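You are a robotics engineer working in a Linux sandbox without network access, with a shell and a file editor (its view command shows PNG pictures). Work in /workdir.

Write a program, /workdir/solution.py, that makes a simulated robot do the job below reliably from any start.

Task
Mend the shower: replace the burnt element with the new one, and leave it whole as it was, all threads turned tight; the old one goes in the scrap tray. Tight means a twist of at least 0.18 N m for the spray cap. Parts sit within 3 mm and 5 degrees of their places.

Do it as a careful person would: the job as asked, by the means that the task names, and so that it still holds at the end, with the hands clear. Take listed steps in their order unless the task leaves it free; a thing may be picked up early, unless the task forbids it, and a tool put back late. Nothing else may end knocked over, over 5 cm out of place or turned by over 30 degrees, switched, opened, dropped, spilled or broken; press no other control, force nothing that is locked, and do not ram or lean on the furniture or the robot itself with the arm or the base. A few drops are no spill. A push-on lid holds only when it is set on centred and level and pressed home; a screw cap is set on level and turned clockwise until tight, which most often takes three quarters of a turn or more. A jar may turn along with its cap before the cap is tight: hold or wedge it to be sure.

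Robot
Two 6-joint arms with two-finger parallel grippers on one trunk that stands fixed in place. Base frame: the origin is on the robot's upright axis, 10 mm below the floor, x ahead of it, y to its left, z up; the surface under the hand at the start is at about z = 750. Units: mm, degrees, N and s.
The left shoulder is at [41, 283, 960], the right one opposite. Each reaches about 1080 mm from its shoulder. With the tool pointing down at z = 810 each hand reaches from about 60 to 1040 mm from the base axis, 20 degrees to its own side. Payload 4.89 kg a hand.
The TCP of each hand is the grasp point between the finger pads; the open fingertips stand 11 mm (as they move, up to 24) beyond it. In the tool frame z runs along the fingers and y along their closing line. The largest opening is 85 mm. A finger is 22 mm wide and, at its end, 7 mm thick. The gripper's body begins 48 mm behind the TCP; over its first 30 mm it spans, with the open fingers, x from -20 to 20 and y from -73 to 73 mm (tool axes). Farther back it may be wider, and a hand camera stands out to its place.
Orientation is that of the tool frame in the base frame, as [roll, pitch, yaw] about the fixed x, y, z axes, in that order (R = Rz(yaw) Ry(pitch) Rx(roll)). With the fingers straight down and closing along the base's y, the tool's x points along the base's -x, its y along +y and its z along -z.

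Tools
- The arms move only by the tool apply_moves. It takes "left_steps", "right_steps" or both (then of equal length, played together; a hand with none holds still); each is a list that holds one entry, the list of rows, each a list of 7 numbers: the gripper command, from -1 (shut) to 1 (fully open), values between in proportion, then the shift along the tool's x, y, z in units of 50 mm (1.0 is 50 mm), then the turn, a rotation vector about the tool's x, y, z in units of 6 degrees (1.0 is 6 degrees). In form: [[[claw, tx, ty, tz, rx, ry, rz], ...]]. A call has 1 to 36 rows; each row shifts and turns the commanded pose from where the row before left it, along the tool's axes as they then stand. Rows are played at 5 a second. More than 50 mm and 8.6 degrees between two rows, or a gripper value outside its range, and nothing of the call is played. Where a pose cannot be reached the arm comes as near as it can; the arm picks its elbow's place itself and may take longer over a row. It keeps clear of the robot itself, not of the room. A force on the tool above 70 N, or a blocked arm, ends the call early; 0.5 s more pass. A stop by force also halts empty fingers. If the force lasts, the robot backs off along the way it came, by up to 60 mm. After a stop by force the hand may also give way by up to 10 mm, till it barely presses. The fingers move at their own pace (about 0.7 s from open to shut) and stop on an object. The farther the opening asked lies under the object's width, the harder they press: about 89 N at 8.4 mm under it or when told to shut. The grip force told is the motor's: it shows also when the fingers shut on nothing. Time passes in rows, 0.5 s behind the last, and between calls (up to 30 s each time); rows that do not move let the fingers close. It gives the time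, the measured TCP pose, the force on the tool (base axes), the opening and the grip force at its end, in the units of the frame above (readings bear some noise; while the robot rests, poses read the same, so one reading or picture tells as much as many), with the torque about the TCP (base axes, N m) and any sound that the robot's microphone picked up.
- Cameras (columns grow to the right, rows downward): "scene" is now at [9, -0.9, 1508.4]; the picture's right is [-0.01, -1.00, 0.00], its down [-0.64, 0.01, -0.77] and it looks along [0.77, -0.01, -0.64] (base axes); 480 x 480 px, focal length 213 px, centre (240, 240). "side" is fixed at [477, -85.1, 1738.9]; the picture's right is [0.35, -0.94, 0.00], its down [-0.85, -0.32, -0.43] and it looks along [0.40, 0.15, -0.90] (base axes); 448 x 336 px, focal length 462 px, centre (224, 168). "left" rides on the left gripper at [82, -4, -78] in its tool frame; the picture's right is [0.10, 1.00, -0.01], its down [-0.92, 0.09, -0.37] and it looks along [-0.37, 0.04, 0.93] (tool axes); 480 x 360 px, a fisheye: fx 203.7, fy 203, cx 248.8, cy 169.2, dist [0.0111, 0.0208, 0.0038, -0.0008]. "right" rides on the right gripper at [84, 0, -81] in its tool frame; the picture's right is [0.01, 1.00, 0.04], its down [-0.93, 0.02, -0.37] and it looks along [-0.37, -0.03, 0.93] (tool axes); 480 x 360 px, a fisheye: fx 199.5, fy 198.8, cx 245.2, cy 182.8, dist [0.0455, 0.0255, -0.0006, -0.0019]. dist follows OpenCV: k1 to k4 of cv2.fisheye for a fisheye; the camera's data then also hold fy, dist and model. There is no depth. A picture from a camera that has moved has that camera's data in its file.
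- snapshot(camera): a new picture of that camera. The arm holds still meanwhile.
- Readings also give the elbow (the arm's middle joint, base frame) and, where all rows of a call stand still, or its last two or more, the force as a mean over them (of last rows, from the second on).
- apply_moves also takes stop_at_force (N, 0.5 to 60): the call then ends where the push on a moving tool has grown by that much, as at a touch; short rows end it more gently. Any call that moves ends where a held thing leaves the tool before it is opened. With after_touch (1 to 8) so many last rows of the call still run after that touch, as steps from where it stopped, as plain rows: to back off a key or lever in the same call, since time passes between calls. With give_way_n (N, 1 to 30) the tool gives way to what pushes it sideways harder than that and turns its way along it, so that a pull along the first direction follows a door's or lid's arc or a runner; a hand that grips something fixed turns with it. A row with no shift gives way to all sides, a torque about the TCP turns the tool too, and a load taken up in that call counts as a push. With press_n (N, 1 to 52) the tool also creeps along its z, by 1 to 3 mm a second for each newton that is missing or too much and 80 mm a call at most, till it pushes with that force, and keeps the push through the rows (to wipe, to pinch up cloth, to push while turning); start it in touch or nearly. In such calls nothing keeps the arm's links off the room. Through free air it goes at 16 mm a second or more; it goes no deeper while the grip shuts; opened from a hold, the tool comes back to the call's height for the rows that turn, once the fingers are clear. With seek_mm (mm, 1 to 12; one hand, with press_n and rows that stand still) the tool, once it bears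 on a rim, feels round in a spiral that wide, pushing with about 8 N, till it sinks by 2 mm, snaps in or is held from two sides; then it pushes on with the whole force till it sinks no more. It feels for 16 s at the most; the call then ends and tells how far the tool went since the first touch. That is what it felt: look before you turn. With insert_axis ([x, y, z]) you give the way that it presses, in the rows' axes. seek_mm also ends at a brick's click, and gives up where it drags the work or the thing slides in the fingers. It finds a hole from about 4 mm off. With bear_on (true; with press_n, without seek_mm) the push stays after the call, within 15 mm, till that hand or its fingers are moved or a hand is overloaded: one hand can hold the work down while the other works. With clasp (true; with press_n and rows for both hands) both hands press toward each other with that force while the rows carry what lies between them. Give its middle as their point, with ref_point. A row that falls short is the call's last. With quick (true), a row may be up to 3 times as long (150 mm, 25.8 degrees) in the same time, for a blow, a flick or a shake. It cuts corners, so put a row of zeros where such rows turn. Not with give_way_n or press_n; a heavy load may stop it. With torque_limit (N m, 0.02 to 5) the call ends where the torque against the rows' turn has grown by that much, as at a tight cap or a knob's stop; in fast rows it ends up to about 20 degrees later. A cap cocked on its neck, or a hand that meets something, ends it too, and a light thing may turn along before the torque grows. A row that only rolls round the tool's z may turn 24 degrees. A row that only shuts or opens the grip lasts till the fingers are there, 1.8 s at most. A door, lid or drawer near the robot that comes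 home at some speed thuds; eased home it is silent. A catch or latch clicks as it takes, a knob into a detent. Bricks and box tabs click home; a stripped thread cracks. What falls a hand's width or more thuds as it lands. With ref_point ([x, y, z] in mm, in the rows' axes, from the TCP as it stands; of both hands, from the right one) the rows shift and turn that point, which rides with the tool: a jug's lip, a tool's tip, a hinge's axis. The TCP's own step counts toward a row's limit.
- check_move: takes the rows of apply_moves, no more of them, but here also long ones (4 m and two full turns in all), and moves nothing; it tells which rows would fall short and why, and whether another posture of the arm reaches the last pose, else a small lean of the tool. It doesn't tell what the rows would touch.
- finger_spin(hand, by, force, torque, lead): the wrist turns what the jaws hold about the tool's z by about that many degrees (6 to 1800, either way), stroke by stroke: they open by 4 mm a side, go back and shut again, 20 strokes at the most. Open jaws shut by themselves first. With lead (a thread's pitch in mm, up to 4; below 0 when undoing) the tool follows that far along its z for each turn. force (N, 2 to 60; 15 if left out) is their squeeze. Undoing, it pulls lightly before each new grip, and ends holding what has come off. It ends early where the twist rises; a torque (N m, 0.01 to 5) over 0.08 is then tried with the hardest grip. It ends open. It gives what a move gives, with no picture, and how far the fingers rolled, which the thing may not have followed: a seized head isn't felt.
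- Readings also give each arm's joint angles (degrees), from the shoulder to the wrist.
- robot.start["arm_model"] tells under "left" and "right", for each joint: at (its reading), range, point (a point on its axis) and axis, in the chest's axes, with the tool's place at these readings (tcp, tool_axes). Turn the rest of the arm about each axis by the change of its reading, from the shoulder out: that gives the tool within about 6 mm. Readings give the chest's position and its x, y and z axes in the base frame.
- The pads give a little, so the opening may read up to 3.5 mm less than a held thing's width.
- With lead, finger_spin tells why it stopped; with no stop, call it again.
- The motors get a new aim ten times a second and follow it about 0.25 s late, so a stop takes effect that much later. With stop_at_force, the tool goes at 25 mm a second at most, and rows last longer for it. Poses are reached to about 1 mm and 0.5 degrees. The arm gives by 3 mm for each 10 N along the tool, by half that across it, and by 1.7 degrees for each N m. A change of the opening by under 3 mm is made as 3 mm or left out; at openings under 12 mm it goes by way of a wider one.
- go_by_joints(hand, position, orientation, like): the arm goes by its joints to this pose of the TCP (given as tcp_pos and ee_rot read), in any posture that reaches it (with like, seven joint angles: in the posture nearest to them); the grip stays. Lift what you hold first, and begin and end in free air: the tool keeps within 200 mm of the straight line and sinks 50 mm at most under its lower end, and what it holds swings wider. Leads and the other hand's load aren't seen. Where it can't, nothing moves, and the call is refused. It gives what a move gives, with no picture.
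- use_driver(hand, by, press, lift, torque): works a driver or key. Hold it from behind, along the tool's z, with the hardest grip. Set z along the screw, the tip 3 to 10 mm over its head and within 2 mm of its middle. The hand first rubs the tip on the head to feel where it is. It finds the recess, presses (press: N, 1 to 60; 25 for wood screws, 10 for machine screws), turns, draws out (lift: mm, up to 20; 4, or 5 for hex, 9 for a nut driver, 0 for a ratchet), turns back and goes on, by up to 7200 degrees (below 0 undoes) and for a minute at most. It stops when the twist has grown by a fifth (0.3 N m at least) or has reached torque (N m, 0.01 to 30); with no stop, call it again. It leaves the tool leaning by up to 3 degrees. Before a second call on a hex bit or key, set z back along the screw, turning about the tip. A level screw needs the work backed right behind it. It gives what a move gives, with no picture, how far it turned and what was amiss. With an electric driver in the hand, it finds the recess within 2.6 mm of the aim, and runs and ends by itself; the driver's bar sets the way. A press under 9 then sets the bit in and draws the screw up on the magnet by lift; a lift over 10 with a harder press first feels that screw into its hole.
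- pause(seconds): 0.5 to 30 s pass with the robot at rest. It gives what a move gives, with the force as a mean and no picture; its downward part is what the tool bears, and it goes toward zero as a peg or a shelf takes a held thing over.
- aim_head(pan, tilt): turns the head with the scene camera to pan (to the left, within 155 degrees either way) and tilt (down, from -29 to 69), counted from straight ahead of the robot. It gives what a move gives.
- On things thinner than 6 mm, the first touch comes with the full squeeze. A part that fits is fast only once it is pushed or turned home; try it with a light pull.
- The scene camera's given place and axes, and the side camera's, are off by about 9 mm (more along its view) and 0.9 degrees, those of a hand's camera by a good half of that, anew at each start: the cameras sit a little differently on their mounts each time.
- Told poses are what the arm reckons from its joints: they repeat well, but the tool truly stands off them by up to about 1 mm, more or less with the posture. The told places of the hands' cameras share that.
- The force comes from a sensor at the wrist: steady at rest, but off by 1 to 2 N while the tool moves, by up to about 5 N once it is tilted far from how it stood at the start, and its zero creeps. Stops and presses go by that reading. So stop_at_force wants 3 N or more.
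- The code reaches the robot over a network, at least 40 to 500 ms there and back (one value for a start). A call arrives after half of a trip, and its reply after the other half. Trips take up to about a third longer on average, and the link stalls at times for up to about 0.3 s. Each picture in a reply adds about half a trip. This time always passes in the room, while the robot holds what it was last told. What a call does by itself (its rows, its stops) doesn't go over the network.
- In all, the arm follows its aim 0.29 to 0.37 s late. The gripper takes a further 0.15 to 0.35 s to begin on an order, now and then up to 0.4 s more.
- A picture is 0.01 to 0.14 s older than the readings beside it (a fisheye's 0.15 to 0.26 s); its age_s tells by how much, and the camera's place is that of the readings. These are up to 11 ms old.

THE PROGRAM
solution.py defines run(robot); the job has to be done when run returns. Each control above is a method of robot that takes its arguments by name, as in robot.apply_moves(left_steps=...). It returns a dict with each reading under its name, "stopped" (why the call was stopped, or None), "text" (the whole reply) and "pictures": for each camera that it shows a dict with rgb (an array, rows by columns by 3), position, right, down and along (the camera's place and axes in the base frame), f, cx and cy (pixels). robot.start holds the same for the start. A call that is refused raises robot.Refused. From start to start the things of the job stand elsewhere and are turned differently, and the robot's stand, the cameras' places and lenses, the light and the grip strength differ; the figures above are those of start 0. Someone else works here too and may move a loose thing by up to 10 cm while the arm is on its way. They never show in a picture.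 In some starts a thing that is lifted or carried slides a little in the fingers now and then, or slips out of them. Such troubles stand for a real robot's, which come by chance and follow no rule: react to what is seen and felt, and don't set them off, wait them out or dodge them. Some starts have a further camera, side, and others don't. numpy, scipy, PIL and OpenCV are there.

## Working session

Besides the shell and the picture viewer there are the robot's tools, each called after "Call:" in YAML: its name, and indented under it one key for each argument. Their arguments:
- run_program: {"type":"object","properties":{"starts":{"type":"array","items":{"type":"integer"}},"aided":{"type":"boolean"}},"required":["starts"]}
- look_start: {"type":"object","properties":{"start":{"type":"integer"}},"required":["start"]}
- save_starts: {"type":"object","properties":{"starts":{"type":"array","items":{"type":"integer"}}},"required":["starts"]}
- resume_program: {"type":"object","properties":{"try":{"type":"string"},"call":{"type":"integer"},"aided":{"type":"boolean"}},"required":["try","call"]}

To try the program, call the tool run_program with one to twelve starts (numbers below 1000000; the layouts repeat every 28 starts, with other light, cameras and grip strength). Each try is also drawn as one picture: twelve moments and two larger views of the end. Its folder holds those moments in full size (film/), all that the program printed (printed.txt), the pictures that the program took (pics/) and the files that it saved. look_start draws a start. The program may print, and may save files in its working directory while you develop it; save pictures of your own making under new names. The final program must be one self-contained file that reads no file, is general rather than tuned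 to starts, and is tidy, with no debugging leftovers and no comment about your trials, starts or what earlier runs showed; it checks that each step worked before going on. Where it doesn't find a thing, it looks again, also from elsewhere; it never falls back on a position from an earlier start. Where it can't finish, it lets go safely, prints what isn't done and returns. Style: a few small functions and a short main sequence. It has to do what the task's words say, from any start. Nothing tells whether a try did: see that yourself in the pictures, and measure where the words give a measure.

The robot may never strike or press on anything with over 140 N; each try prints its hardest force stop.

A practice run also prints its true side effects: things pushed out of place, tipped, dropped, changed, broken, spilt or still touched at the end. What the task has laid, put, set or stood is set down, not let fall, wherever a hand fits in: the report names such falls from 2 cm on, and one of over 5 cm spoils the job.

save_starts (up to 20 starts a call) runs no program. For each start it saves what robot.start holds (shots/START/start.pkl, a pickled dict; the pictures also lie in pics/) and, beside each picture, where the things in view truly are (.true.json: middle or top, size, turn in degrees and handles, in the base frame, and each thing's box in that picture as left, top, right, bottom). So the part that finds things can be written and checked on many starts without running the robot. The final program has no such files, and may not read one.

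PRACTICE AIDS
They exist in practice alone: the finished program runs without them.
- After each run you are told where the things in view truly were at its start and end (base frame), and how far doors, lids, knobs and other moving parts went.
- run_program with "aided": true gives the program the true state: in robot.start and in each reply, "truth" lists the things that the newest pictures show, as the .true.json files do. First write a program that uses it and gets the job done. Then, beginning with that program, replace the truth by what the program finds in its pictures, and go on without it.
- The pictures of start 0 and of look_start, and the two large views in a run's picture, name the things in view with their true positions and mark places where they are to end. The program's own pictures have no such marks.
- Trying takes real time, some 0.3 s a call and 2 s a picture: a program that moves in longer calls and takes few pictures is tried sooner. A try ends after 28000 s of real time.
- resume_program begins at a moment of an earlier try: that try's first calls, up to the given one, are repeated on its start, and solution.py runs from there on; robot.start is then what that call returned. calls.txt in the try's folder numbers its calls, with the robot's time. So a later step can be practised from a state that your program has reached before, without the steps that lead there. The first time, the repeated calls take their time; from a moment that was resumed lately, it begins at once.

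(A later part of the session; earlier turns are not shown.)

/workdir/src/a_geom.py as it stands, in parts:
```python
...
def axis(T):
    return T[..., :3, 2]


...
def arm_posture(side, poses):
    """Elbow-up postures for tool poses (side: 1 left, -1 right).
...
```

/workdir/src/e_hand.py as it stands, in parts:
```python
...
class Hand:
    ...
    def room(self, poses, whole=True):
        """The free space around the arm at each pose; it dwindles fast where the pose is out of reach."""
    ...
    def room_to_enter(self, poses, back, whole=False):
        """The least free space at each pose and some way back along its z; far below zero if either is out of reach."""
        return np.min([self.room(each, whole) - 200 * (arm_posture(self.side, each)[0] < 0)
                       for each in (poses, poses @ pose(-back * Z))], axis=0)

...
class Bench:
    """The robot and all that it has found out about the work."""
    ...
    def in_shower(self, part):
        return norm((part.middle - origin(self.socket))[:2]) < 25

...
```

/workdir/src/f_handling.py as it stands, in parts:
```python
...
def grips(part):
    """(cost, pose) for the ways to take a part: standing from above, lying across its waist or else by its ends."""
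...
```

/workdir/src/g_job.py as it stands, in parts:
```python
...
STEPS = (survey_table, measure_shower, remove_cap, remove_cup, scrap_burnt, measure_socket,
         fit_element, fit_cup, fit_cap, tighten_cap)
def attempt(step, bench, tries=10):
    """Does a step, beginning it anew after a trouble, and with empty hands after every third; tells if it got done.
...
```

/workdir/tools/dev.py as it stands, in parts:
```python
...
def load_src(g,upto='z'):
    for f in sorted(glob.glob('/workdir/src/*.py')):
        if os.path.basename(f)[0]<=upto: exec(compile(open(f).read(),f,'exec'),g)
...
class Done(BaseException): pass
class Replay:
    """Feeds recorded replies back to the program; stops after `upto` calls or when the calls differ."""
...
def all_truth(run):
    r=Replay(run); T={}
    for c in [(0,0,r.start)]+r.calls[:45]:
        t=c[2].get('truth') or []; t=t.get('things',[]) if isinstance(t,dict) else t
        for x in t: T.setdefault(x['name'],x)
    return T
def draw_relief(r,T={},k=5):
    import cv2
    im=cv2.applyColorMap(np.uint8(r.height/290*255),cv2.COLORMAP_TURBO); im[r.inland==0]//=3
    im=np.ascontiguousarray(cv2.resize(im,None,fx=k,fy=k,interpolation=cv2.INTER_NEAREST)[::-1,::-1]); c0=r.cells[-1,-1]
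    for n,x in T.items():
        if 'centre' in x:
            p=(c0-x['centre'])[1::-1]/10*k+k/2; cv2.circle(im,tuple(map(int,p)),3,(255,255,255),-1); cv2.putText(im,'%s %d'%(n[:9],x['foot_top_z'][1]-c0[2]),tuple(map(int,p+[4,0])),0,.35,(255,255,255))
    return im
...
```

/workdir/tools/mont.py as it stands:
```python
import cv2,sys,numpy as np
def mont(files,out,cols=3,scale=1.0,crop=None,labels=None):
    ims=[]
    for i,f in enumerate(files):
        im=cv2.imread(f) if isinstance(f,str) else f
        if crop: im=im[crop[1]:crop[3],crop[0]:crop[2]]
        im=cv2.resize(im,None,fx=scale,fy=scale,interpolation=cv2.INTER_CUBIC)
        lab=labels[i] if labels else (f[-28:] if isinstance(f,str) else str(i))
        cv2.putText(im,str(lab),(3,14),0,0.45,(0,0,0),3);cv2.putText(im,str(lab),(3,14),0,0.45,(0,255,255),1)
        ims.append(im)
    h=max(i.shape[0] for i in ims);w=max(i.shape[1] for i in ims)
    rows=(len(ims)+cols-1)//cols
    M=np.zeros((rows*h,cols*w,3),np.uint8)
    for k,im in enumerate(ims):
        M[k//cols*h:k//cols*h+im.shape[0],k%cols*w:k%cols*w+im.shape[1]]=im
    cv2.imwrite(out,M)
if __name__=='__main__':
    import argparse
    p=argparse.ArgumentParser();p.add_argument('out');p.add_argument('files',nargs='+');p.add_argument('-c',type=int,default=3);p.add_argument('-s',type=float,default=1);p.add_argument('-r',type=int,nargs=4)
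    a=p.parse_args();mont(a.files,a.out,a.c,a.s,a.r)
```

```bash
cd /workdir && cat src/e_hand.py
```

```text
# ---------------------------------------------------------------- the arms

OPEN = 85.
SQUEEZE = 5.  # how far under a part's width the jaws are told to close
# Balls (x, y, z, radius) that cover the gripper's body and its camera.
HAND_BALLS = [(0, 45, -60, 30), (0, -45, -60, 30), (0, 0, -90, 42), (0, 0, -135, 48), (0, 0, -185, 48),
              (-35, 0, -80, 25), (84, 0, -85, 30), (45, 0, -110, 30)]


def cramp(room):
    """The cost of having little free space."""
    return np.maximum(30 - room, 0) ** 2 / 100


def in_jaws(hold, part):
    """A hold as the closed jaws make it: the part midway between them, and square to them."""
    endwise = abs(axis(hold)[1]) > .7
    along = unit(axis(hold) * (Y if endwise else X + Z))
    across = -Z if endwise else np.cross(Y, along)
    return frame(origin(hold @ part.to_middle) * (X + Z), across, along) @ inv(part.to_middle)


class Hand:
    """An arm with its gripper and camera; load is the part that it holds, hold that part's pose in the tool."""

    def __init__(self, bench, name, side, mount):
        self.bench, self.name, self.side, self.mount = bench, name, side, mount
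        self.white, self.opening, self.load, self.hold = np.ones(3, np.float32), OPEN, None, None
        self.dead_ends = []
        self.read(bench.robot.start)

    @property
    def other(self):
        return self.bench.hands[self.side > 0]

    def read(self, reply):
        place, angles, self.torque, self.width, self.grip = (
            reply[f'{self.name}_{key}'] for key in ('tcp_pos', 'ee_rot', 'torque', 'gripper_width', 'grasp_force'))
        self.pose = pose(place, Rotation.from_euler('xyz', angles, degrees=True).as_matrix())

    def play(self, poses=(), rest=2, **options):
        """Moves through the poses, then rests for some rows; tells why it stopped early, if it did."""
        claw, path = self.opening / 42.5 - 1, [self.pose, *poses]
        rows = [[claw, *origin(inv(a) @ b) / 50, *turn_between(a, b) / 6] for a, b in zip(path, path[1:])]
        rows = np.array(rows + [[claw, 0, 0, 0, 0, 0, 0]] * rest)
        for some in np.array_split(rows, (len(rows) + 35) // 36):
            reply = self.bench.robot.apply_moves(**{f'{self.name}_steps': [some.tolist()]}, **options)
            self.bench.read(reply)
            if reply['stopped']:
                return reply['stopped']

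    def follow(self, poses):
        """Moves through free air and settles on the last pose."""
        goal, stopped = poses[-1], self.play(poses)
        short = norm(origin(self.pose - goal))
        if not stopped and short < 45 and (short > .4 or norm(turn_between(self.pose, goal)) > .3):
            stopped = self.play(between(self.pose, goal))
        if stopped or short >= 45:
            self.dead_ends.append(goal)
            raise Trouble(f'the {self.name} arm was {stopped or "unable to go on"}')

    def move(self, goal):
        self.follow(self.route(self.pose, goal))

    def feel(self, goal, force=4., step=4.):
        """Creeps toward a pose; tells whether it met something on the way."""
        return bool(self.play(between(self.pose, goal, step=step), rest=1, stop_at_force=force))

    def lower(self, goal, beyond):
        """Creeps down to a pose and a little beyond; tells whether the load came to bear."""
        self.feel(pose(6 * Z) @ goal)
        return self.feel(pose(-beyond * Z) @ goal, step=1.2)

    def draw_back(self, by=50):
        self.move(self.pose @ pose(-by * Z))

    def jaws(self, opening):
        self.opening = min(opening, OPEN)
        self.play(rest=3)

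    def grasp(self, part):
        span = part.span(self.pose)
        self.jaws(span - SQUEEZE)
        if self.grip < 5 or abs(self.width - span) > 6:
            part.astray = True
            self.let_go(part)
            raise Trouble(f'the fingers did not get hold of the {part.name}')
        self.load, self.hold = part, in_jaws(inv(self.pose) @ part.pose, part)

    def take(self, part, grip):
        """Feels its way to a pose with open fingers, narrower if they meet something, and shuts them on the part."""
        if self.feel(grip, 5):
            self.draw_back(4)
            self.jaws(part.span(grip) + 5)
            self.feel(grip, 5)
        short = norm(origin(self.pose - grip))
        if short > 7.5:
            part.blocked = [*part.blocked[-2:], grip[:3, 1]]
            self.draw_back()
            raise NoRoom(f'the fingers did not get around the {part.name}')
        self.move(grip if short < 1.5 else self.pose @ pose(-2 * Z))
        self.grasp(part)
        part.astray, part.blocked = False, []

    def release(self, part):
        self.load = None
        self.jaws(part.span(self.pose) + 16)

    def let_go(self, part):
        self.release(part)
        self.draw_back()

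    @property
    def by_top(self):
        return axis(self.hold)[2] > .7

    @property
    def offers_top(self):
        """Whether the load's top stands out between the fingers, free for the other hand."""
        return abs(axis(self.hold)[0]) > .7 and axis(self.hold)[2] < .2

    def look(self):
        return View(self.bench.robot.snapshot(camera=self.name)['pictures'][self.name], self.mount, self.white)

    def balls(self, poses, whole=True):
        """Centres and radii of balls that cover the arm; if whole, its fingers and load too."""
        own = list(HAND_BALLS)
        if whole:
            own += [(0, s * (self.opening / 2 + y), z, 18) for s in (1, -1) for y, z in ((4, 8), (15, -25))]
            if self.load:
                own.append((*origin(self.hold @ self.load.to_middle), np.hypot(self.load.radius, self.load.length / 2)))
        own, links = np.array(own, float), arm_posture(self.side, poses)[1]
        forearm = np.linspace(links[:, 0], links[:, 1], 7, axis=1)
        centres = origin(poses)[:, None] + np.einsum('nij,bj->nbi', poses[:, :3, :3], own[:, :3])
        return np.concatenate([centres, forearm, links[:, 2:]], axis=1), np.r_[own[:, 3], [58] * 9]

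    def room(self, poses, whole=True):
        """The free space around the arm at each pose; it dwindles fast where the pose is out of reach."""
        centres, radii = self.balls(poses, whole)
        free = self.bench.relief.distance(centres)
        for part in self.bench.loose_parts():
            gap = norm(centres - part.middle, axis=-1) - np.hypot(part.radius, part.length / 2)
            at_work = ~np.bool_(whole) & (norm(origin(poses) - part.middle, axis=-1, keepdims=True) < 60)
            free = np.where(at_work, free, np.minimum(free, gap))
        if whole:
            theirs, sizes = self.other.balls(self.other.pose[None])
            free = np.minimum(free, np.min(norm(centres[:, :, None] - theirs[0], axis=-1) - sizes, axis=-1))
        slack = arm_posture(self.side, poses)[0]
        return np.minimum(np.min(free - radii, axis=1), 25 + 5 * slack)

    def room_to_enter(self, poses, back, whole=False):
        """The least free space at each pose and some way back along its z; far below zero if either is out of reach."""
        return np.min([self.room(each, whole) - 200 * (arm_posture(self.side, each)[0] < 0)
                       for each in (poses, poses @ pose(-back * Z))], axis=0)

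    def easiest(self, options, back=0., whole=False, limit=np.inf):
        """Of (cost, pose) options the best pose that has room and is unlike those that were not reached; else None."""
        costs, poses = map(np.array, zip(*options))
        room = self.room_to_enter(poses, back, whole)
        costs = np.where(room > -self.bench.leeway, costs + cramp(room), np.inf)
        for end in self.dead_ends:
            costs += 10 * np.exp(-norm((poses - end) * [40, 40, 80, 1], axis=(1, 2)) / 150)
        return poses[costs.argmin()] if costs.min() < limit else None

    def outward(self, point):
        return heading(point - shoulder(self.side))

    def raised(self, T, z, spare):
        """A pose lifted to a height, and leant outward until the arm has some reach to spare."""
        lift = max(z - T[2, 3], 0)
        tries = np.array([leant(pose(lift * Z) @ T, lean, self.outward(origin(T))) for lean in range(0, 60, 4)])
        return tries[np.argmax(np.minimum(arm_posture(self.side, tries)[0], spare + lift / 10))]

    def route(self, *stations):
        """Straight legs through the stations, with the wrist rolling the way that its range allows."""
        legs = []
        for a, b in zip(stations, stations[1:]):
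            roll = arm_posture(self.side, np.array([a, *between(a, b)]))[2]
            legs.append(between(a, b, roll[-1] - np.unwrap(roll, period=360)[-1], 30))
        return np.concatenate(legs)

    def toll(self, poses):
        """The cost of passing each pose: for little room, and for a load that is high, near an edge or over a thing."""
        toll, relief = 10 + np.maximum(25 - self.room(poses), 0) ** 2, self.bench.relief
        if self.load:
            points = origin(poses @ self.hold @ self.load.to_middle)
            toll += (points[:, 2] - self.bench.table) ** 2 / 400 + 60 * np.exp(-relief.at(relief.inland, points) / 80)
            toll += 30 * relief.at(blur(relief.height > 0, 2), points)
        return toll

    def winding_route(self, goal):
        """The cheapest way to a pose through places beside, over and under the straight way."""
        shifts = patch(0 * Z, 240, 20, level(heading(origin(goal - self.pose)) + 90), Z)
        line = np.array([self.pose, *self.route(self.pose, goal)])
        lattice = np.array([pose(shift) for shift in shifts.reshape(-1, 3)]) @ line[:, None]
        tolls, middle = np.reshape([self.toll(layer) for layer in lattice], (-1, *shifts.shape[:2])), shifts.size // 6
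        return self.route(*lattice.reshape(-1, 4, 4)[cheapest_path(tolls, middle, tolls.size - middle - 1)])

    def travel(self, goal, alone=True):
        """Goes to a pose by the lowest way that is clear; if it works alone, the other arm makes way first."""
        if alone:
            self.other.rest()
        far = norm(origin(goal - self.pose)[:2]) > 120
        heights = self.bench.table + np.arange(170 if far else 50, TALLEST + 150, 30)
        routes = [self.route(self.pose, self.raised(self.pose, z, spare), self.raised(goal, z, spare), goal)
                  for spare in (6, 30, 60) for z in heights]
        if self.load and far:
            routes.append(self.winding_route(goal))
        route = min(routes, key=lambda r: self.toll(r).sum())
        if self.room(route).min() < min(0, *self.room(np.array([self.pose, goal]))) - 15 - self.bench.leeway:
            self.dead_ends.append(goal)
            raise NoRoom(f'the {self.name} arm has no clear way')
        self.follow(route)

    def rest(self):
        aside = down([460, 470 * self.side, ROUGH_TABLE + TALLEST + 90])
        if norm(origin(aside - self.pose)) > 5:
            self.travel(aside, alone=False)

    def look_at(self, point):
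        """A picture from as nearly above a point as there is room for."""
        self.other.rest()
        options = [(far / 40 + lean / 8 + norm(turn_between(self.pose, down(point, yaw))) / 90,
                    leant(down(point, yaw), lean, self.outward(point)) @ pose([-70, 0, -far]))
                   for far in (120, 170, 230, 300) for lean in (0, 15, 30, 45) for yaw in range(0, 360, 30)]
        goal = self.easiest(options, whole=True)
        if goal is None:
            raise NoRoom(f'the {self.name} camera cannot get over the place')
        self.travel(goal)
        return self.look()


class Bench:
    """The robot and all that it has found out about the work."""

    def __init__(self, robot):
        self.robot, self.mounts, self.parts, self.leeway, self.heard = robot, np.zeros((2, 6)), [], 0, ''
        self.standpoints = itertools.cycle([(0, 0, 0), (-40, 25, 20), (-70, -15, 40)])
        self.hands = Hand(self, 'left', 1, self.mounts[0]), Hand(self, 'right', -1, self.mounts[1])

    @property
    def plugged(self):
        """Whether an element is fast in the socket, which snaps as it takes and pops as it lets go."""
        return self.heard.rfind('snap') > self.heard.rfind('pop')

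    def seat(self, part):
        return self.socket @ pose(-part.rise * Z)

    def in_shower(self, part):
        return norm((part.middle - origin(self.socket))[:2]) < 25

    def in_tray(self, part):
        return off_tray(*placed(inv(self.tray), part.middle)[:2]) < 0

    def nearer(self, point):
        return self.hands[int(point[1] < 0)]

    def holder(self, part):
        return next((hand for hand in self.hands if hand.load is part), None)

    def loose_parts(self):
        return [part for part in self.parts if not self.holder(part)]

    def read(self, reply):
        self.heard += ''.join(line for line in reply['text'].splitlines() if 'heard' in line)
        for hand in self.hands:
            hand.read(reply)
        for hand in self.hands:
            part = hand.load
            if part:
                part.pose = hand.pose @ hand.hold
                if hand.grip < 4 or hand.width < part.span(hand.pose) - 8:
                    hand.load, part.astray = None, True
                    part.pose = part.lying(at_height(part.middle, self.table + part.radius), 0)
                    raise Trouble(f'the {part.name} slipped out of the fingers')
```

```bash
cd /workdir && cat src/a_geom.py; cat exp/t25.py; cat tools/debug_tail.py; cat tools/sm.sh; cat tools/lg.sh
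```

```text
"""Mend the electric shower: open it, swap the heating element, close it again.

Lengths are in mm, angles in degrees, poses are 4 x 4 matrices in the base frame.
A part's pose sits in the middle of its top, with z running down its axis to its foot.
"""
import contextlib
import functools
import itertools

import cv2
import numpy as np
from numpy.linalg import inv, norm
from scipy import ndimage
from scipy.optimize import least_squares, minimize
from scipy.sparse.csgraph import dijkstra
from scipy.spatial import cKDTree
from scipy.spatial.transform import Rotation

X, Y, Z = np.eye(3)


class Trouble(Exception):
    """A step did not work."""


class NoRoom(Trouble):
    """An arm cannot get where it is needed without coming too near to something."""


class Lost(Trouble):
    """A part is nowhere to be seen."""


# ---------------------------------------------------------------- geometry

def unit(v):
    v = np.asarray(v, float)
    return v / np.maximum(norm(v, axis=-1, keepdims=True), 1e-9)


def heading(v):
    return np.degrees(np.arctan2(v[1], v[0]))


def level(degrees):
    return np.array([np.cos(np.radians(degrees)), np.sin(np.radians(degrees)), 0.])


def wrap(angle, period=360.):
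    return (angle + period / 2) % period - period / 2


def at_height(p, z):
    return np.array([p[0], p[1], z], float)


def pose(p, axes=np.eye(3)):
    T = np.eye(4)
    T[:3, :3], T[:3, 3] = axes, p
    return T


def origin(T):
    return T[..., :3, 3]


def axis(T):
    return T[..., :3, 2]


def turn(vector):
    """The pose of a turn about a vector, by its length."""
    return pose(0., cv2.Rodrigues(np.radians(vector))[0])


def turn_between(a, b):
    """The vector, in the axes of pose a, of the turn that leads to pose b."""
    return Rotation.from_matrix(a[:3, :3].T @ b[:3, :3]).as_rotvec(degrees=True)


def leant(T, lean, toward):
    """A pose tipped about its origin, so that what pointed down leans toward a heading."""
    return pose(origin(T)) @ turn(lean * level(toward - 90)) @ pose(-origin(T)) @ T


def frame(p, x, z):
    """The pose at p with the given z, and an x as near as can be to the given one."""
    y = unit(np.cross(z, x))
    return pose(p, np.column_stack([np.cross(y, unit(z)), y, unit(z)]))


def down(p, yaw=0.):
    """The pose at p whose z points down; at yaw 0 a hand's camera is on the robot's side."""
    return frame(p, -level(yaw), -Z)


def between(a, b, roll=0., step=40., swing=8.):
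    """The poses that lead from a (left out) to b, tipping their z the shortest way, with a further roll about it."""
    aim = axis(inv(a) @ b)
    tip = unit(np.cross(Z, aim)) * np.degrees(np.arctan2(norm(aim[:2]), aim[2]))
    spin = (roll + turn_between(a @ turn(tip), b)[2]) * Z
    n = int(max(norm(origin(b - a)) / step, norm(tip + spin) / swing)) + 1
    return np.array([pose(t * origin(b - a)) @ a @ turn(t * tip) @ turn(t * spin) for t in np.arange(1, n + 1) / n])


def best_of(finds):
    """Of some tuples that begin with how well they match, the best."""
    return max(finds, key=lambda find: find[0])


def climb(score, steps, rounds=2):
    """The offsets, of about the size of the steps, at which a score is highest, and that score."""
    free = np.diag(np.asarray(steps, float))[np.nonzero(steps)]
    x = np.zeros(len(free))
    for size in .4 ** np.arange(rounds):
        corners = x + size * np.vstack([0 * x, np.eye(len(x))])
        x = minimize(lambda x: -score(x @ free), x, method='Nelder-Mead',
                     options=dict(initial_simplex=corners, xatol=.03, fatol=np.inf)).x
    return x @ free, score(x @ free)


def cheapest_path(tolls, first, last):
    """The way from one cell of an array to another on which the tolls add up to the least, as flat indices."""
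    cells = cKDTree(np.argwhere(np.ones(tolls.shape)))
    steps = cells.sparse_distance_matrix(cells, 1.8, output_type='coo_matrix').multiply(tolls.ravel())
    onward, path = dijkstra(steps, indices=last, return_predecessors=True)[1], [first]
    while path[-1] != last:
        path.append(onward[path[-1]])
    return path


def nudged(T, offsets):
    """A pose shifted along and turned about its own axes."""
    return T @ pose(offsets[:3]) @ turn(offsets[3:6])


def shoulder(side):
    return np.array([60., 420. * side, 960.])


def arm_posture(side, poses):
    """Elbow-up postures for tool poses (side: 1 left, -1 right).

    Gives the slack (negative out of reach or beyond a joint's range), the corners of
    the links from the elbow to the wrist, and the angle of the last joint."""
    base, tx, tz = shoulder(side), poses[:, :3, 0], axis(poses)
    wrist3 = origin(poses) - 242 * tz
    d = wrist3 - base
    far = np.maximum(norm(d[:, :2], axis=1), 135)
    pan = np.arctan2(d[:, 1], d[:, 0]) + side * np.arcsin(134 / far)
    u = np.column_stack([np.cos(pan), np.sin(pan), 0 * pan])
    v = np.cross(Z, u)
    a = unit(np.cross(tz, v))
    wrist2 = wrist3 - 100 * a
    out, up = np.sum((wrist2 - base) * u, 1), wrist2[:, 2] - base[2]
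    span = np.hypot(out, up)
    bend = np.arccos(np.clip((span ** 2 - 425 ** 2 - 392.2 ** 2) / (2 * 425 * 392.2), -1, 1))
    lift = np.arctan2(out, up) - np.arctan2(392.2 * np.sin(bend), 425 + 392.2 * np.cos(bend))
    elbow = base + 425 * (np.sin(lift)[:, None] * u + np.cos(lift)[:, None] * Z)
    pitch = np.degrees(lift + bend + np.arctan2(a[:, 2], np.sum(a * u, 1)))
    sway = np.degrees(np.arcsin(np.clip(np.sum(tz * v, 1), -1, 1)))
    roll = np.degrees(np.arctan2(-np.sum(np.cross(a, tx) * tz, 1), -np.sum(a * tx, 1)))
    slack = np.min([816.5 - span, far - 260, 3 * (150 - np.degrees(bend)), 3 * (150 - abs(pitch - 103)),
                    3 * (70 - abs(sway)), 3 * (171 - abs(roll))], axis=0)
    return slack, np.stack([elbow, wrist2 + 134 * side * v, wrist2, wrist3], axis=1), roll
import sys; sys.path.insert(0,'tools')
from dev import *
load_src(globals())
r=Replay('042_start25'); b=Bench(r)
def take_up(bench,part,first):
    if part is not bench.new: return _t(bench,part,first)
    raise Done()
g={}; load_src(g); _t=type(take_up)(g['take_up'].__code__,globals())
try:
    for s in STEPS: attempt(s,b)
except Done: print('at',r.n)
e=b.new; print(e.middle,axis(e.pose))
for h in b.hands:
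    G=grips(e); room=h.room_to_enter(np.array([T for c,T in G]),55)
    for end in (0,1):
        o=[(round(c+cramp(m)),round(c),round(m),round(crowding(b,e,T)),b.relief.at(b.relief.height,placed(T,(e.span(T)/2+18)*np.array([Y,-Y]))).round()) for (c,T),m in zip(G,room) if (e.span(T)>40)==end]
        print(h.name,end,sorted(o,key=lambda x:x[0])[:2])
im=draw_relief(b.relief,all_truth('042_start25'),8)[250:700,600:1250]
bb,view,truth,tool=bench_of('042_start25',globals())
mont([im,view(snaps('042_start25','fit_element pick')[0]).rgb[:,:,::-1].copy()],'/tmp/m.png',2)


# ======== development wrapper (not part of the final program)
import pickle, traceback, sys, time
np.set_printoptions(suppress=True, precision=1, linewidth=200)
_LOG = []
def _log(*a): _LOG.append(' '.join(str(x) for x in a))
def _T(T): return 'None' if T is None else '%s ax%s' % (np.round(origin(T), 1), np.round(np.degrees(np.arcsin(np.clip(axis(T), -1, 1))), 1))
def _where():
    f = sys._getframe(2); o = []
    while f:
        n = f.f_code.co_name
        if f.f_globals is globals() and n[0] not in '_<' and n not in ('play', 'run', 'follow', 'look', 'attempt'): o.append(n)
        f = f.f_back
    return '/'.join(o[::-1])
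class _Rec:
    def __init__(s, robot): s.r = robot; s.start = robot.start; s.Refused = robot.Refused; s.calls = []; s.last = {}
    def __getattr__(s, name):
        def _call(**k):
            try: r = getattr(s.r, name)(**k)
            except s.Refused as e:
                s.calls.append((name, k, str(e))); _log('REFUSED', e); raise
            s.calls.append((name, k, r)); n = len(s.calls)
            if name == 'snapshot':
                t = r.get('truth') or []
                t = t.get('things', []) if isinstance(t, dict) else t
                _log(n, _where(), 'SNAP', k['camera'], '; '.join('%s %s y%s t%s' % (x['name'][:9], [int(c) for c in x['centre']], int(x['yaw']), x['tilt']) for x in t if any(w in x['name'] for w in ('element', 'cap', 'cup'))))
            else:
                h = 'left' if 'left_steps' in k or k.get('hand') == 'left' else 'right'
                extra = [l for l in r['text'].split('\n') if not l.startswith(('left_', 'right_', 'chest', 'head ', 'time_s', 'left joints', 'right joints', 'hardest', 'stops so', 'stopped in'))]
                _log(n, 't%.0f' % r['time_s'], _where(), h[0].upper(), len(k.get(h + '_steps', [[]])[0]), {a: b for a, b in k.items() if 'steps' not in a} or '', np.array(r[h + '_tcp_pos']), np.array(r[h + '_ee_rot']),
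                     'F', np.array(r[h + '_contact_force']), 'Tz', r[h + '_torque'][2], 'w', r[h + '_gripper_width'], 'g', r[h + '_grasp_force'], ('STOP ' + r['stopped'][11:150]) if r['stopped'] else '', extra or '')
            if name != 'snapshot': s.watch(n, r)
            return r
        return _call
    def watch(s, n, r):
        t = r.get('truth') or []
        for x in (t.get('things', []) if isinstance(t, dict) else t):
            if 'centre' not in x: continue
            c = np.array(x['centre'], float); now = ('base', c, x['tilt'])
            for h in ('left', 'right'):
                T = pose(r[h + '_tcp_pos'], Rotation.from_euler('xyz', r[h + '_ee_rot'], degrees=True).as_matrix())
                ld = _B and _B[0].hands[h == 'right'].load
                if ld and ld.name == x['name']: now = (h, origin(inv(T) @ pose(c)), x['tilt'])
            was = s.last.get(x['name'])
            if was and was[0] == now[0] and norm(was[1] - now[1]) > (3.6 if now[0] != 'base' else 4):
                _log('   !!', 'MOVED' if now[0] == 'base' else 'SLID', x['name'], now[0], was[1], was[2], '->', now[1], now[2], 'at', n, _where())
            s.last[x['name']] = now
_B = []
_binit = Bench.__init__
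def _b2(s, r): _binit(s, r); _B[:] = [s]
Bench.__init__ = _b2
def _spy(owner, name, show):
    f = owner[name] if isinstance(owner, dict) else owner.__dict__[name]
    def _g(*a, **k):
        r = f(*a, **k); _log('   >', name, show(r, *a)); return r
    if isinstance(owner, dict): owner[name] = _g
    else: setattr(owner, name, _g)
for _c in (Part, Cap):
    for _n in ('fit', 'find'):
        if _n in _c.__dict__: _spy(_c, _n, lambda r, s, v, T, *a: '%s %.2f mid %s' % (s.name, r[0], _T(r[1] @ s.to_middle)) + (' d %s %s' % (np.round(origin(inv(T @ s.to_middle) @ r[1] @ s.to_middle), 1), np.round(turn_between(T, r[1]), 1)) if np.ndim(T) == 2 else ''))
_spy(globals(), 'inspect', lambda r, h: _T(h.hold))
_spy(globals(), 'measure_element', lambda r, h: '%s roll %s' % (_T(h.hold), r))
_spy(globals(), 'height_in_shower', lambda r, b, p: '%s %s' % (p.name, r))
_spy(globals(), 'fit_socket', lambda r, v, T, s: '%.3f %s hd %.0f guess %s' % (r[0], _T(r[1]), heading(r[1][:3, 0]), _T(T)))
_spy(globals(), 'meeting_place', lambda r, *b: '%s yaw %.0f' % (origin(r), heading(r[:3, 0])))
for _n in ('free_yaws', 'table_height', 'held_from_sides'): _spy(globals(), _n, lambda r, *a: r)
_spy(globals(), 'fit_holes', lambda r, v, *a: '%s size %.3f' % (_T(r[0]), r[1]))
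_spy(globals(), 'grip_on', lambda r, h, p, *a: '%s %s %s span %s' % (h.name, a, _T(r), r is not None and round(p.span(r))))
_init = Trouble.__init__
def _tinit(s, *a): _init(s, *a); _log('TROUBLE', _where(), *a)
Trouble.__init__ = _tinit
_run = run
def run(robot):
    rec = _Rec(robot); t0 = time.time()
    try: _run(rec)
    except Exception:
        _log(traceback.format_exc()); print(traceback.format_exc()[-400:])
    if not getattr(robot, 'replay', False) is True:
        open('log.txt', 'w').write('\n'.join(_LOG) + '\n')
        pickle.dump((rec.start, rec.calls), open('calls.pkl', 'wb'))
    print('calls', len(rec.calls), 'real %.0f s cpu %.0f s' % (time.time() - t0, time.process_time()))
#!/bin/bash
# per-run summary: sounds after the old element is out, final torque, troubles
cd /workdir; for f in runs/$1*/log.txt; do echo -n "$(echo $f | sed -E 's/.*start([0-9]+).*/\1/'): $(grep -E '^[0-9]+ t[0-9]+ (fit_|tighten|stand).*heard.*(snap|pop)' $f | sed -E "s/^[^{]*(\{'[a-z_]+': ([0-9]+))?.*heard: ([a-z, ]+).*/\3@\2/" | tr '\n' ',') seek$(grep -c seek_mm $f) Tz$(grep 'tighten_cap/twist' $f | tail -1 | sed -E 's/.*Tz ([-0-9.]+).*/\1/'); "; done; echo
grep -E '!!|TROUBLE|Error' runs/$1*/log.txt | sed -E 's/runs.[0-9]+_start//; s/.log.txt//; s/ +/ /g; s/\[ /[/g' | uniq -c | sed -E 's/^ +1 //' | grep -v SLID | cut -c1-170
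#!/bin/bash
# compact log: lg.sh run from to
awk -v a=${2:-0} -v b=${3:-9999} '{ if ($1 ~ /^[0-9]+$/) n=$1+0; if (n>=a && n<=b) print }' /workdir/runs/$1/log.txt | grep -v -E '(travel|move|draw_back/move) [LR] 3 ' | sed -E 's/the force on the tool changed by as much as was asked[^[]*/force /; s/\((left|right) hand\)://; s/stop_at_force/saf/; s/ +/ /g; s/\[ /[/g' | cut -c1-${4:-210}
```

```bash
cd /workdir && ls runs/043_start150; cat runs/043_start150/printed.txt; tail -50 runs/043_start150/log.txt | cut -c1-200
```

```text
calls.pkl
calls.txt
film
film.png
log.txt
pics
printed.txt
solution.py
Trying to pull the burnt element out and lay it in the scrap tray: the burnt element slipped out of the fingers.
Trying to pull the burnt element out and lay it in the scrap tray: there is no room to take the burnt element.
Trying to pull the burnt element out and lay it in the scrap tray: there is no room to take the burnt element.
Trying to pull the burnt element out and lay it in the scrap tray: there is no room to take the burnt element.
Trying to pull the burnt element out and lay it in the scrap tray: there is no room to take the burnt element.
Trying to pull the burnt element out and lay it in the scrap tray: there is no room to take the burnt element.
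Trying to pull the burnt element out and lay it in the scrap tray: there is no room to take the burnt element.
Trying to pull the burnt element out and lay it in the scrap tray: there is no room to take the burnt element.
Trying to pull the burnt element out and lay it in the scrap tray: there is no room to take the burnt element.
Trying to pull the burnt element out and lay it in the scrap tray: there is no room to take the burnt element.
Not done: pull the burnt element out and lay it in the scrap tray, find the socket's holes, plug the new element in, put the heating cup back, screw the spray cap on, turn the spray cap tight
calls 292 real 544 s cpu 80 s
   > fit burnt element 0.58 mid [1026.    43.5  749.2] ax[-2.4 87.6  0. ] d [ 0.  -0.5  7. ] [2.4 0.  0. ]
   > fit burnt element 0.36 mid [1008.8   36.3  764.4] ax[  0.   0. -90.] d [17.7 -0.2  0. ] [0. 0. 0.]
   > find burnt element 0.70 mid [1025.9   39.3  749.2] ax[  4.1 -85.9   0. ]
276 t690 scrap_burnt/locate/look_for/look_at/travel L 8  [964.4 111.3 850.6] [-170.6  -11.7  -60.8] F [0.8 0.6 1. ] Tz -0.03 w 85.2 g 0.0  
277 t691 scrap_burnt/locate/look_for/look_at/travel L 3  [963.2 110.1 850.5] [-170.6  -11.7  -60.9] F [1.1 0.6 1.1] Tz -0.04 w 85.2 g 0.1  
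278 scrap_burnt/locate/look_for/look_at SNAP left heating c [720, -530, 764] y-100 t0; new eleme [692, -277, 749] y142 t92; spray cap [571, -440, 767] y-75 t0; burnt ele [1025, 47, 749] y10 t92
   > fit burnt element 0.71 mid [1025.8   48.6  749.2] ax[-4.7 85.3  0. ] d [ 0.  -1.6 -1.2] [4.7 0.  0. ]
   > fit burnt element 0.69 mid [1027.1   38.8  749.2] ax[  4.4 -85.6   0. ] d [ 0.   0.3 11. ] [4.4 0.  0. ]
   > fit burnt element 0.45 mid [1020.7   47.7  764.4] ax[  0.   0. -90.] d [ 6.7 -2.1  0. ] [0. 0. 0.]
   > find burnt element 0.71 mid [1025.8   48.6  749.2] ax[-4.7 85.3  0. ]
279 t695 scrap_burnt/locate/look_for/look_at/travel L 6  [915.9 137.6 869.5] [-180.    -0.1  -59.9] F [1.3 0.1 0.4] Tz 0.0 w 85.2 g 0.1  
280 t696 scrap_burnt/locate/look_for/look_at/travel L 3  [916.7 138.4 869.5] [-180.    -0.1  -59.9] F [0.5 0.6 0.5] Tz -0.01 w 85.2 g 0.0  
281 scrap_burnt/locate/look_for/look_at SNAP left heating c [720, -530, 764] y-100 t0; new eleme [692, -277, 749] y142 t92; spray cap [571, -440, 767] y-75 t0; burnt ele [1025, 47, 749] y10 t92
   > fit burnt element 0.70 mid [1025.5   48.9  749.4] ax[-5.1 84.9  0. ] d [ 0.2 -0.3  0.3] [0.4 0.  0. ]
   > grip_on left (0.1, np.float64(30.0)) None span False
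   > grip_on right (1, np.float64(30.0)) None span False
   > grip_on left (1, np.float64(30.0)) None span False
   > grip_on left (0.1, np.float64(60.0)) None span False
   > grip_on right (1, np.float64(60.0)) None span False
   > grip_on left (1, np.float64(60.0)) None span False
   > grip_on left (0.1, np.float64(138.0)) None span False
   > grip_on right (1, np.float64(138.0)) None span False
   > grip_on left (1, np.float64(138.0)) None span False
TROUBLE scrap_burnt/take_up there is no room to take the burnt element
282 t704 stand_clear/rest/travel L 27  [ 461.5  471.3 1126.3] [-180.    -0.1  179.9] F [1.6 0.  0.2] Tz 0.0 w 85.2 g 0.1  
283 t706 stand_clear/rest/travel L 3  [ 460.5  470.3 1125.2] [-180.    -0.1  179.9] F [1.3 0.2 1. ] Tz -0.01 w 85.2 g 0.1  
284 t712 scrap_burnt/look_at_tray/look_at/travel L 23  [907.8 206.2 912. ] [180.    0.  -90.1] F [ 0.6  0.1 -0.2] Tz -0.01 w 85.2 g 0.2  
285 scrap_burnt/look_at_tray/look_at SNAP left heating c [720, -530, 764] y-100 t0; new eleme [692, -277, 749] y142 t92; spray cap [571, -440, 767] y-75 t0; burnt ele [1025, 47, 749] y10 t92
286 t716 scrap_burnt/locate/look_for/look_at/travel L 9  [963.1 119.8 850.5] [-170.5  -11.4  -61.1] F [0.7 0.3 0.7] Tz -0.02 w 85.2 g 0.1  
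287 t717 scrap_burnt/locate/look_for/look_at/travel L 3  [963.3 121.  851.3] [-170.1  -11.6  -60.7] F [0.8 0.2 0.5] Tz -0.02 w 85.2 g 0.0  
288 scrap_burnt/locate/look_for/look_at SNAP left heating c [720, -530, 764] y-100 t0; new eleme [692, -277, 749] y142 t92; spray cap [571, -440, 767] y-75 t0; burnt ele [1025, 47, 749] y10 t92
   > fit burnt element 0.68 mid [1026.5   39.4  749.2] ax[  4.5 -85.5   0. ] d [0.  0.5 5.1] [4.5 0.  0. ]
   > fit burnt element 0.71 mid [1025.5   48.8  749.2] ax[-4.8 85.2  0. ] d [ 0.  -1.5  4.4] [4.8 0.  0. ]
   > fit burnt element 0.35 mid [1018.8   37.3  764.4] ax[  0.   0. -90.] d [ 8.1 -7.1  0. ] [0. 0. 0.]
   > find burnt element 0.71 mid [1025.5   48.8  749.2] ax[-4.8 85.2  0. ]
289 t721 scrap_burnt/locate/look_for/look_at/travel L 6  [915.6 138.1 869. ] [180.    0.  -60.1] F [1.6 0.  0.6] Tz -0.01 w 85.2 g 0.0  
290 scrap_burnt/locate/look_for/look_at SNAP left heating c [720, -530, 764] y-100 t0; new eleme [692, -277, 749] y142 t92; spray cap [571, -440, 767] y-75 t0; burnt ele [1025, 47, 749] y10 t92
   > fit burnt element 0.71 mid [1025.3   48.8  749.8] ax[-4.9 85.1  0. ] d [ 0.6 -0.2  0. ] [0.1 0.  0. ]
   > grip_on left (0.1, np.float64(30.0)) None span False
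   > grip_on right (1, np.float64(30.0)) None span False
   > grip_on left (1, np.float64(30.0)) None span False
   > grip_on left (0.1, np.float64(60.0)) None span False
   > grip_on right (1, np.float64(60.0)) None span False
   > grip_on left (1, np.float64(60.0)) None span False
   > grip_on left (0.1, np.float64(138.0)) None span False
   > grip_on right (1, np.float64(138.0)) None span False
   > grip_on left (1, np.float64(138.0)) None span False
TROUBLE scrap_burnt/take_up there is no room to take the burnt element
291 t729 stand_clear/rest/travel L 27  [ 460.9  470.6 1125.1] [-179.7   -0.1 -179.9] F [1.5 0.4 0.3] Tz -0.02 w 85.2 g 0.0  
292 t730 stand_clear/rest/travel L 3  [ 459.8  469.6 1125. ] [ 179.8    0.  -179.9] F [0.7 0.2 0.4] Tz 0.0 w 85.2 g 0.0  
```

View /workdir/runs/043_start150/film.png

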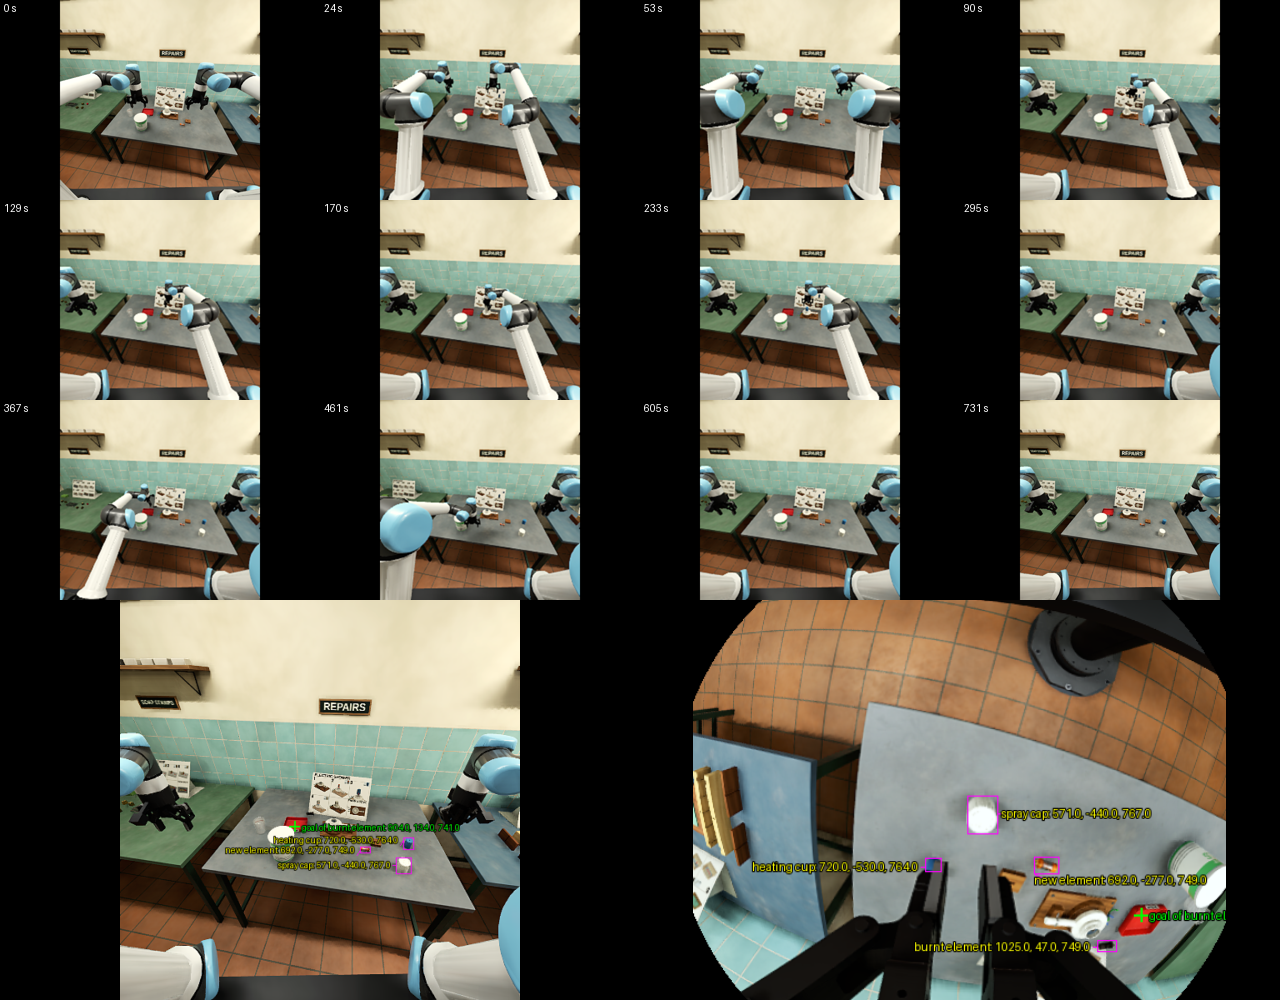

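```bash
cd /workdir && cat tools/dev.py; cat > exp/t150.py <<'EOF'
import sys; sys.path.insert(0,'tools')
from dev import *
load_src(globals())
r=Replay('043_start150'); b=Bench(r)
def take_up(bench,part,first):
    if bench.in_shower(part): return _t(bench,part,first)
    raise Done()
g={}; load_src(g); _t=type(take_up)(g['take_up'].__code__,globals())
try:
    for s in STEPS: attempt(s,b)
except Done: print('at',r.n)
e=b.burnt; print(e.middle,axis(e.pose))
for h in b.hands:
    G=grips(e); P=np.array([T for c,T in G]); room=h.room_to_enter(P,55)
    sl=arm_posture(h.side,P)[0]
    print(h.name,'max room',room.max(),'max slack',sl.max())
    for k in np.argsort(-sl)[:4]: print(' ',round(G[k][0],1),round(room[k]),round(sl[k]),axis(P[k]).round(2),P[k][:3,0].round(2))
    for k in np.argsort(-room)[:4]: print(' r',round(G[k][0],1),round(room[k]),round(sl[k]),axis(P[k]).round(2),P[k][:3,0].round(2))
im=draw_relief(b.relief,all_truth('043_start150'),5)
cv2.imwrite('/tmp/m.png',im)
EOF
timeout 550 python3 exp/t150.py
```

```text
import pickle,glob,sys,os,time
sys.path.insert(0,'/workdir/tools')
from mont import mont
def load_src(g,upto='z'):
    for f in sorted(glob.glob('/workdir/src/*.py')):
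        if os.path.basename(f)[0]<=upto: exec(compile(open(f).read(),f,'exec'),g)
STARTS=[0,4,5,7,9,12,17,18,20,24,26,27]
def survey(s): return pickle.load(open(f'/workdir/runs/012_start{s}/data.pkl','rb'))
import numpy as np
np.set_printoptions(suppress=True,precision=2,linewidth=160)
def views_of(s,g,tags=None):
    data,T=survey(s); f=f'/workdir/v/mounts{s}.npy'
    M=np.load(f) if os.path.exists(f) else np.zeros((2,6)); V=[]; Wh=np.ones((2,3))
    for d in data:
        if d['cam'] in('left','right'):
            v=g['View'](d['pic'],M[int(d['cam']=='right')],Wh[int(d['cam']=='right')]); v.tag=d['tag']; v.cam=d['cam']; v.tool=(d['p'],d['R']); V.append(v)
    if not os.path.exists(f): g['calibrate'](V,M); np.save(f,M)
    for k,c in enumerate(('left','right')): Wh[k]=np.median([g['on_table'](v,v.rgb) for v in V if v.cam==c and v.tag=='survey'],0)
    return [v for v in V if tags is None or v.tag in tags],T,M
import json
def saved():
    for f in sorted(glob.glob('/workdir/shots/*/start.pkl'),key=lambda f:int(f.split('/')[-2])):
        s=int(f.split('/')[-2]); T={}
        for j in glob.glob(f'/workdir/shots/{s}/pics/*.true.json'):
            t=json.load(open(j)); t=t.get('things',t) if isinstance(t,dict) else t
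            for x in t: T[x['name']]=x
        yield s,f,T
class Done(BaseException): pass
class Replay:
    """Feeds recorded replies back to the program; stops after `upto` calls or when the calls differ."""
    class Refused(Exception): pass
    def __init__(s,run,upto=10**9):
        s.start,s.calls=pickle.load(open(glob.glob(f'/workdir/runs/{run}*/calls.pkl')[0] if '_' not in run else f'/workdir/runs/{run}/calls.pkl','rb')); s.n=0; s.upto=upto
    def __getattr__(s,name):
        def f(**k):
            if s.n>=min(s.upto,len(s.calls)) or s.calls[s.n][0]!=name: raise Done()
            s.n+=1; return s.calls[s.n-1][2]
        return f
def bench_of(run,g):
    """Bench after the measuring steps of a recorded run, view(n) for call n, truth(n), tool(n,hand)."""
    r=Replay(run); b=g['Bench'](r); f=f'/workdir/runs/{run}/cal.pkl'
    def view(n):
        (c,p),=r.calls[n-1][2]['pictures'].items(); h=b.hands[int(c=='right')]; v=g['View'](p,h.mount,h.white); v.cam=c; return v
    def truth(n):
        t=r.calls[n-1][2].get('truth') or []; t=t.get('things',[]) if isinstance(t,dict) else t
        return {x['name']:x for x in t}
    def tool(n,name):
        for m in range(n-1,-1,-1):
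            if r.calls[m][0]!='snapshot':
                h=b.hands[int(name=='right')]; h.read(r.calls[m][2]); return h.pose
    if os.path.exists(f): m,w,b.table,b.size,b.socket=pickle.load(open(f,'rb'))
    else:
        b.size=1
        try: g['survey_table'](b); g['measure_shower'](b); b.size=b.cap.size
        except (Done,g['Trouble']) as e: print('replay ended at',r.n,repr(e))
        m,w=b.mounts.copy(),[h.white.copy() for h in b.hands]; pickle.dump((m,w,b.table,b.size,b.socket),open(f,'wb'))
    b.mounts[:]=m
    for h,x in zip(b.hands,w): h.white[:]=x
    return b,view,truth,tool
def crop(g,v,p,half=50,k=3,img=None,outl=(),pts=()):
    import cv2
    im=v.rgb[:,:,::-1] if img is None else cv2.cvtColor(np.uint8(np.clip(img,0,1)*255),cv2.COLOR_GRAY2BGR)
    im=cv2.resize(np.ascontiguousarray(im),None,fx=k,fy=k,interpolation=cv2.INTER_CUBIC); P=lambda q:np.int32(np.rint(k*v.project(q)+(k-1)/2))
    for part,T in outl:
        for a,b,rr,_ in part.pieces: cv2.polylines(im,[cv2.convexHull(P(g['placed'](T,np.vstack([rr*g['CIRCLE']+a*g['Z'],rr*g['CIRCLE']+b*g['Z']]))))],True,(0,255,0))
    for q in pts: cv2.circle(im,tuple(map(int,P(q))),1,(255,0,255),-1)
    return cv2.getRectSubPix(im,(2*half*k,)*2,tuple(map(float,P(p))))
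def snaps(run,word):
    return [int(l.split()[0]) for l in open(f'/workdir/runs/{run}/log.txt') if ' SNAP ' in l and all(w in l.split()[1] for w in word.split())]
def relief_of(run,g):
    r=Replay(run); b=g['Bench'](r); g['survey_table'](b); g['measure_shower'](b); return b
def all_truth(run):
    r=Replay(run); T={}
    for c in [(0,0,r.start)]+r.calls[:45]:
        t=c[2].get('truth') or []; t=t.get('things',[]) if isinstance(t,dict) else t
        for x in t: T.setdefault(x['name'],x)
    return T
def draw_relief(r,T={},k=5):
    import cv2
    im=cv2.applyColorMap(np.uint8(r.height/290*255),cv2.COLORMAP_TURBO); im[r.inland==0]//=3
    im=np.ascontiguousarray(cv2.resize(im,None,fx=k,fy=k,interpolation=cv2.INTER_NEAREST)[::-1,::-1]); c0=r.cells[-1,-1]
    for n,x in T.items():
        if 'centre' in x:
            p=(c0-x['centre'])[1::-1]/10*k+k/2; cv2.circle(im,tuple(map(int,p)),3,(255,255,255),-1); cv2.putText(im,'%s %d'%(n[:9],x['foot_top_z'][1]-c0[2]),tuple(map(int,p+[4,0])),0,.35,(255,255,255))
    return im
def cached(g):
    """name, views, points, table, truth for each cached survey (one per start)"""
    seen=set()
    for f in sorted(glob.glob('/workdir/cache/*.pkl'))[::-1]:
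        s=f.split('start')[1][:-4]
        if s in seen: continue
        seen.add(s); pics,M,W,pts,table,T=pickle.load(open(f,'rb'))
        yield s,[g['View'](p,M[int(c=='right')],W[int(c=='right')]) for c,p in pics],pts,table,T
def tagged(run,g):
    """bench, {name: part}, [(n, tag, view, poses, truth)] of an experiment run"""
    b,view,truth,tool=bench_of(run,g); parts={k.name:k(b.size) for k in (g['Cap'],g['Cup'],g['BurntElement'],g['Element'])}
    return b,parts,[(n,tag,view(n),P,truth(n)) for n,tag,P,_ in pickle.load(open(f'/workdir/runs/{run}/poses.pkl','rb'))]
XRUNS=['019_start%d'%s for s in (3,4,5,7,9)]
def relief_cached(run,g):
    f=f'/workdir/runs/{run}/relief.pkl'
    if not os.path.exists(f): pickle.dump(relief_of(run,g).relief.__dict__,open(f,'wb'))
    r=g['Relief'].__new__(g['Relief']); r.__dict__=pickle.load(open(f,'rb')); return r
Trying to pull the burnt element out and lay it in the scrap tray: the burnt element slipped out of the fingers.
at 176
[1025.6    48.58  749.07] [-0.08  1.    0.  ]
left max room -214.16354192727366 max slack -0.47136984289772954
  10.2 -214 0 [ 0.29 -0.51 -0.81] [ 0.09  0.86 -0.51]
  11.1 -214 0 [ 0.29 -0.51 -0.81] [-0.09 -0.86  0.51]
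  10.0 -224 -10 [ 0.26 -0.46 -0.85] [-0.05 -0.89  0.46]
  9.0 -224 -10 [ 0.26 -0.46 -0.85] [ 0.05  0.89 -0.46]
 r 10.2 -214 0 [ 0.29 -0.51 -0.81] [ 0.09  0.86 -0.51]
 r 11.1 -214 0 [ 0.29 -0.51 -0.81] [-0.09 -0.86  0.51]
 r 10.0 -224 -10 [ 0.26 -0.46 -0.85] [-0.05 -0.89  0.46]
 r 9.0 -224 -10 [ 0.26 -0.46 -0.85] [ 0.05  0.89 -0.46]
right max room -388.22123870730763 max slack -42.64424774146153
  9.6 -388 -43 [ 0.26  0.46 -0.85] [-0.22  0.89  0.41]
  10.9 -388 -43 [ 0.26  0.46 -0.85] [ 0.22 -0.89 -0.41]
  9.6 -443 -54 [ 0.23  0.41 -0.88] [ 0.18 -0.91 -0.37]
  8.4 -443 -54 [ 0.23  0.41 -0.88] [-0.18  0.91  0.37]
 r 9.6 -388 -43 [ 0.26  0.46 -0.85] [-0.22  0.89  0.41]
 r 10.9 -388 -43 [ 0.26  0.46 -0.85] [ 0.22 -0.89 -0.41]
 r 9.6 -443 -54 [ 0.23  0.41 -0.88] [ 0.18 -0.91 -0.37]
 r 8.4 -443 -54 [ 0.23  0.41 -0.88] [-0.18  0.91  0.37]
```

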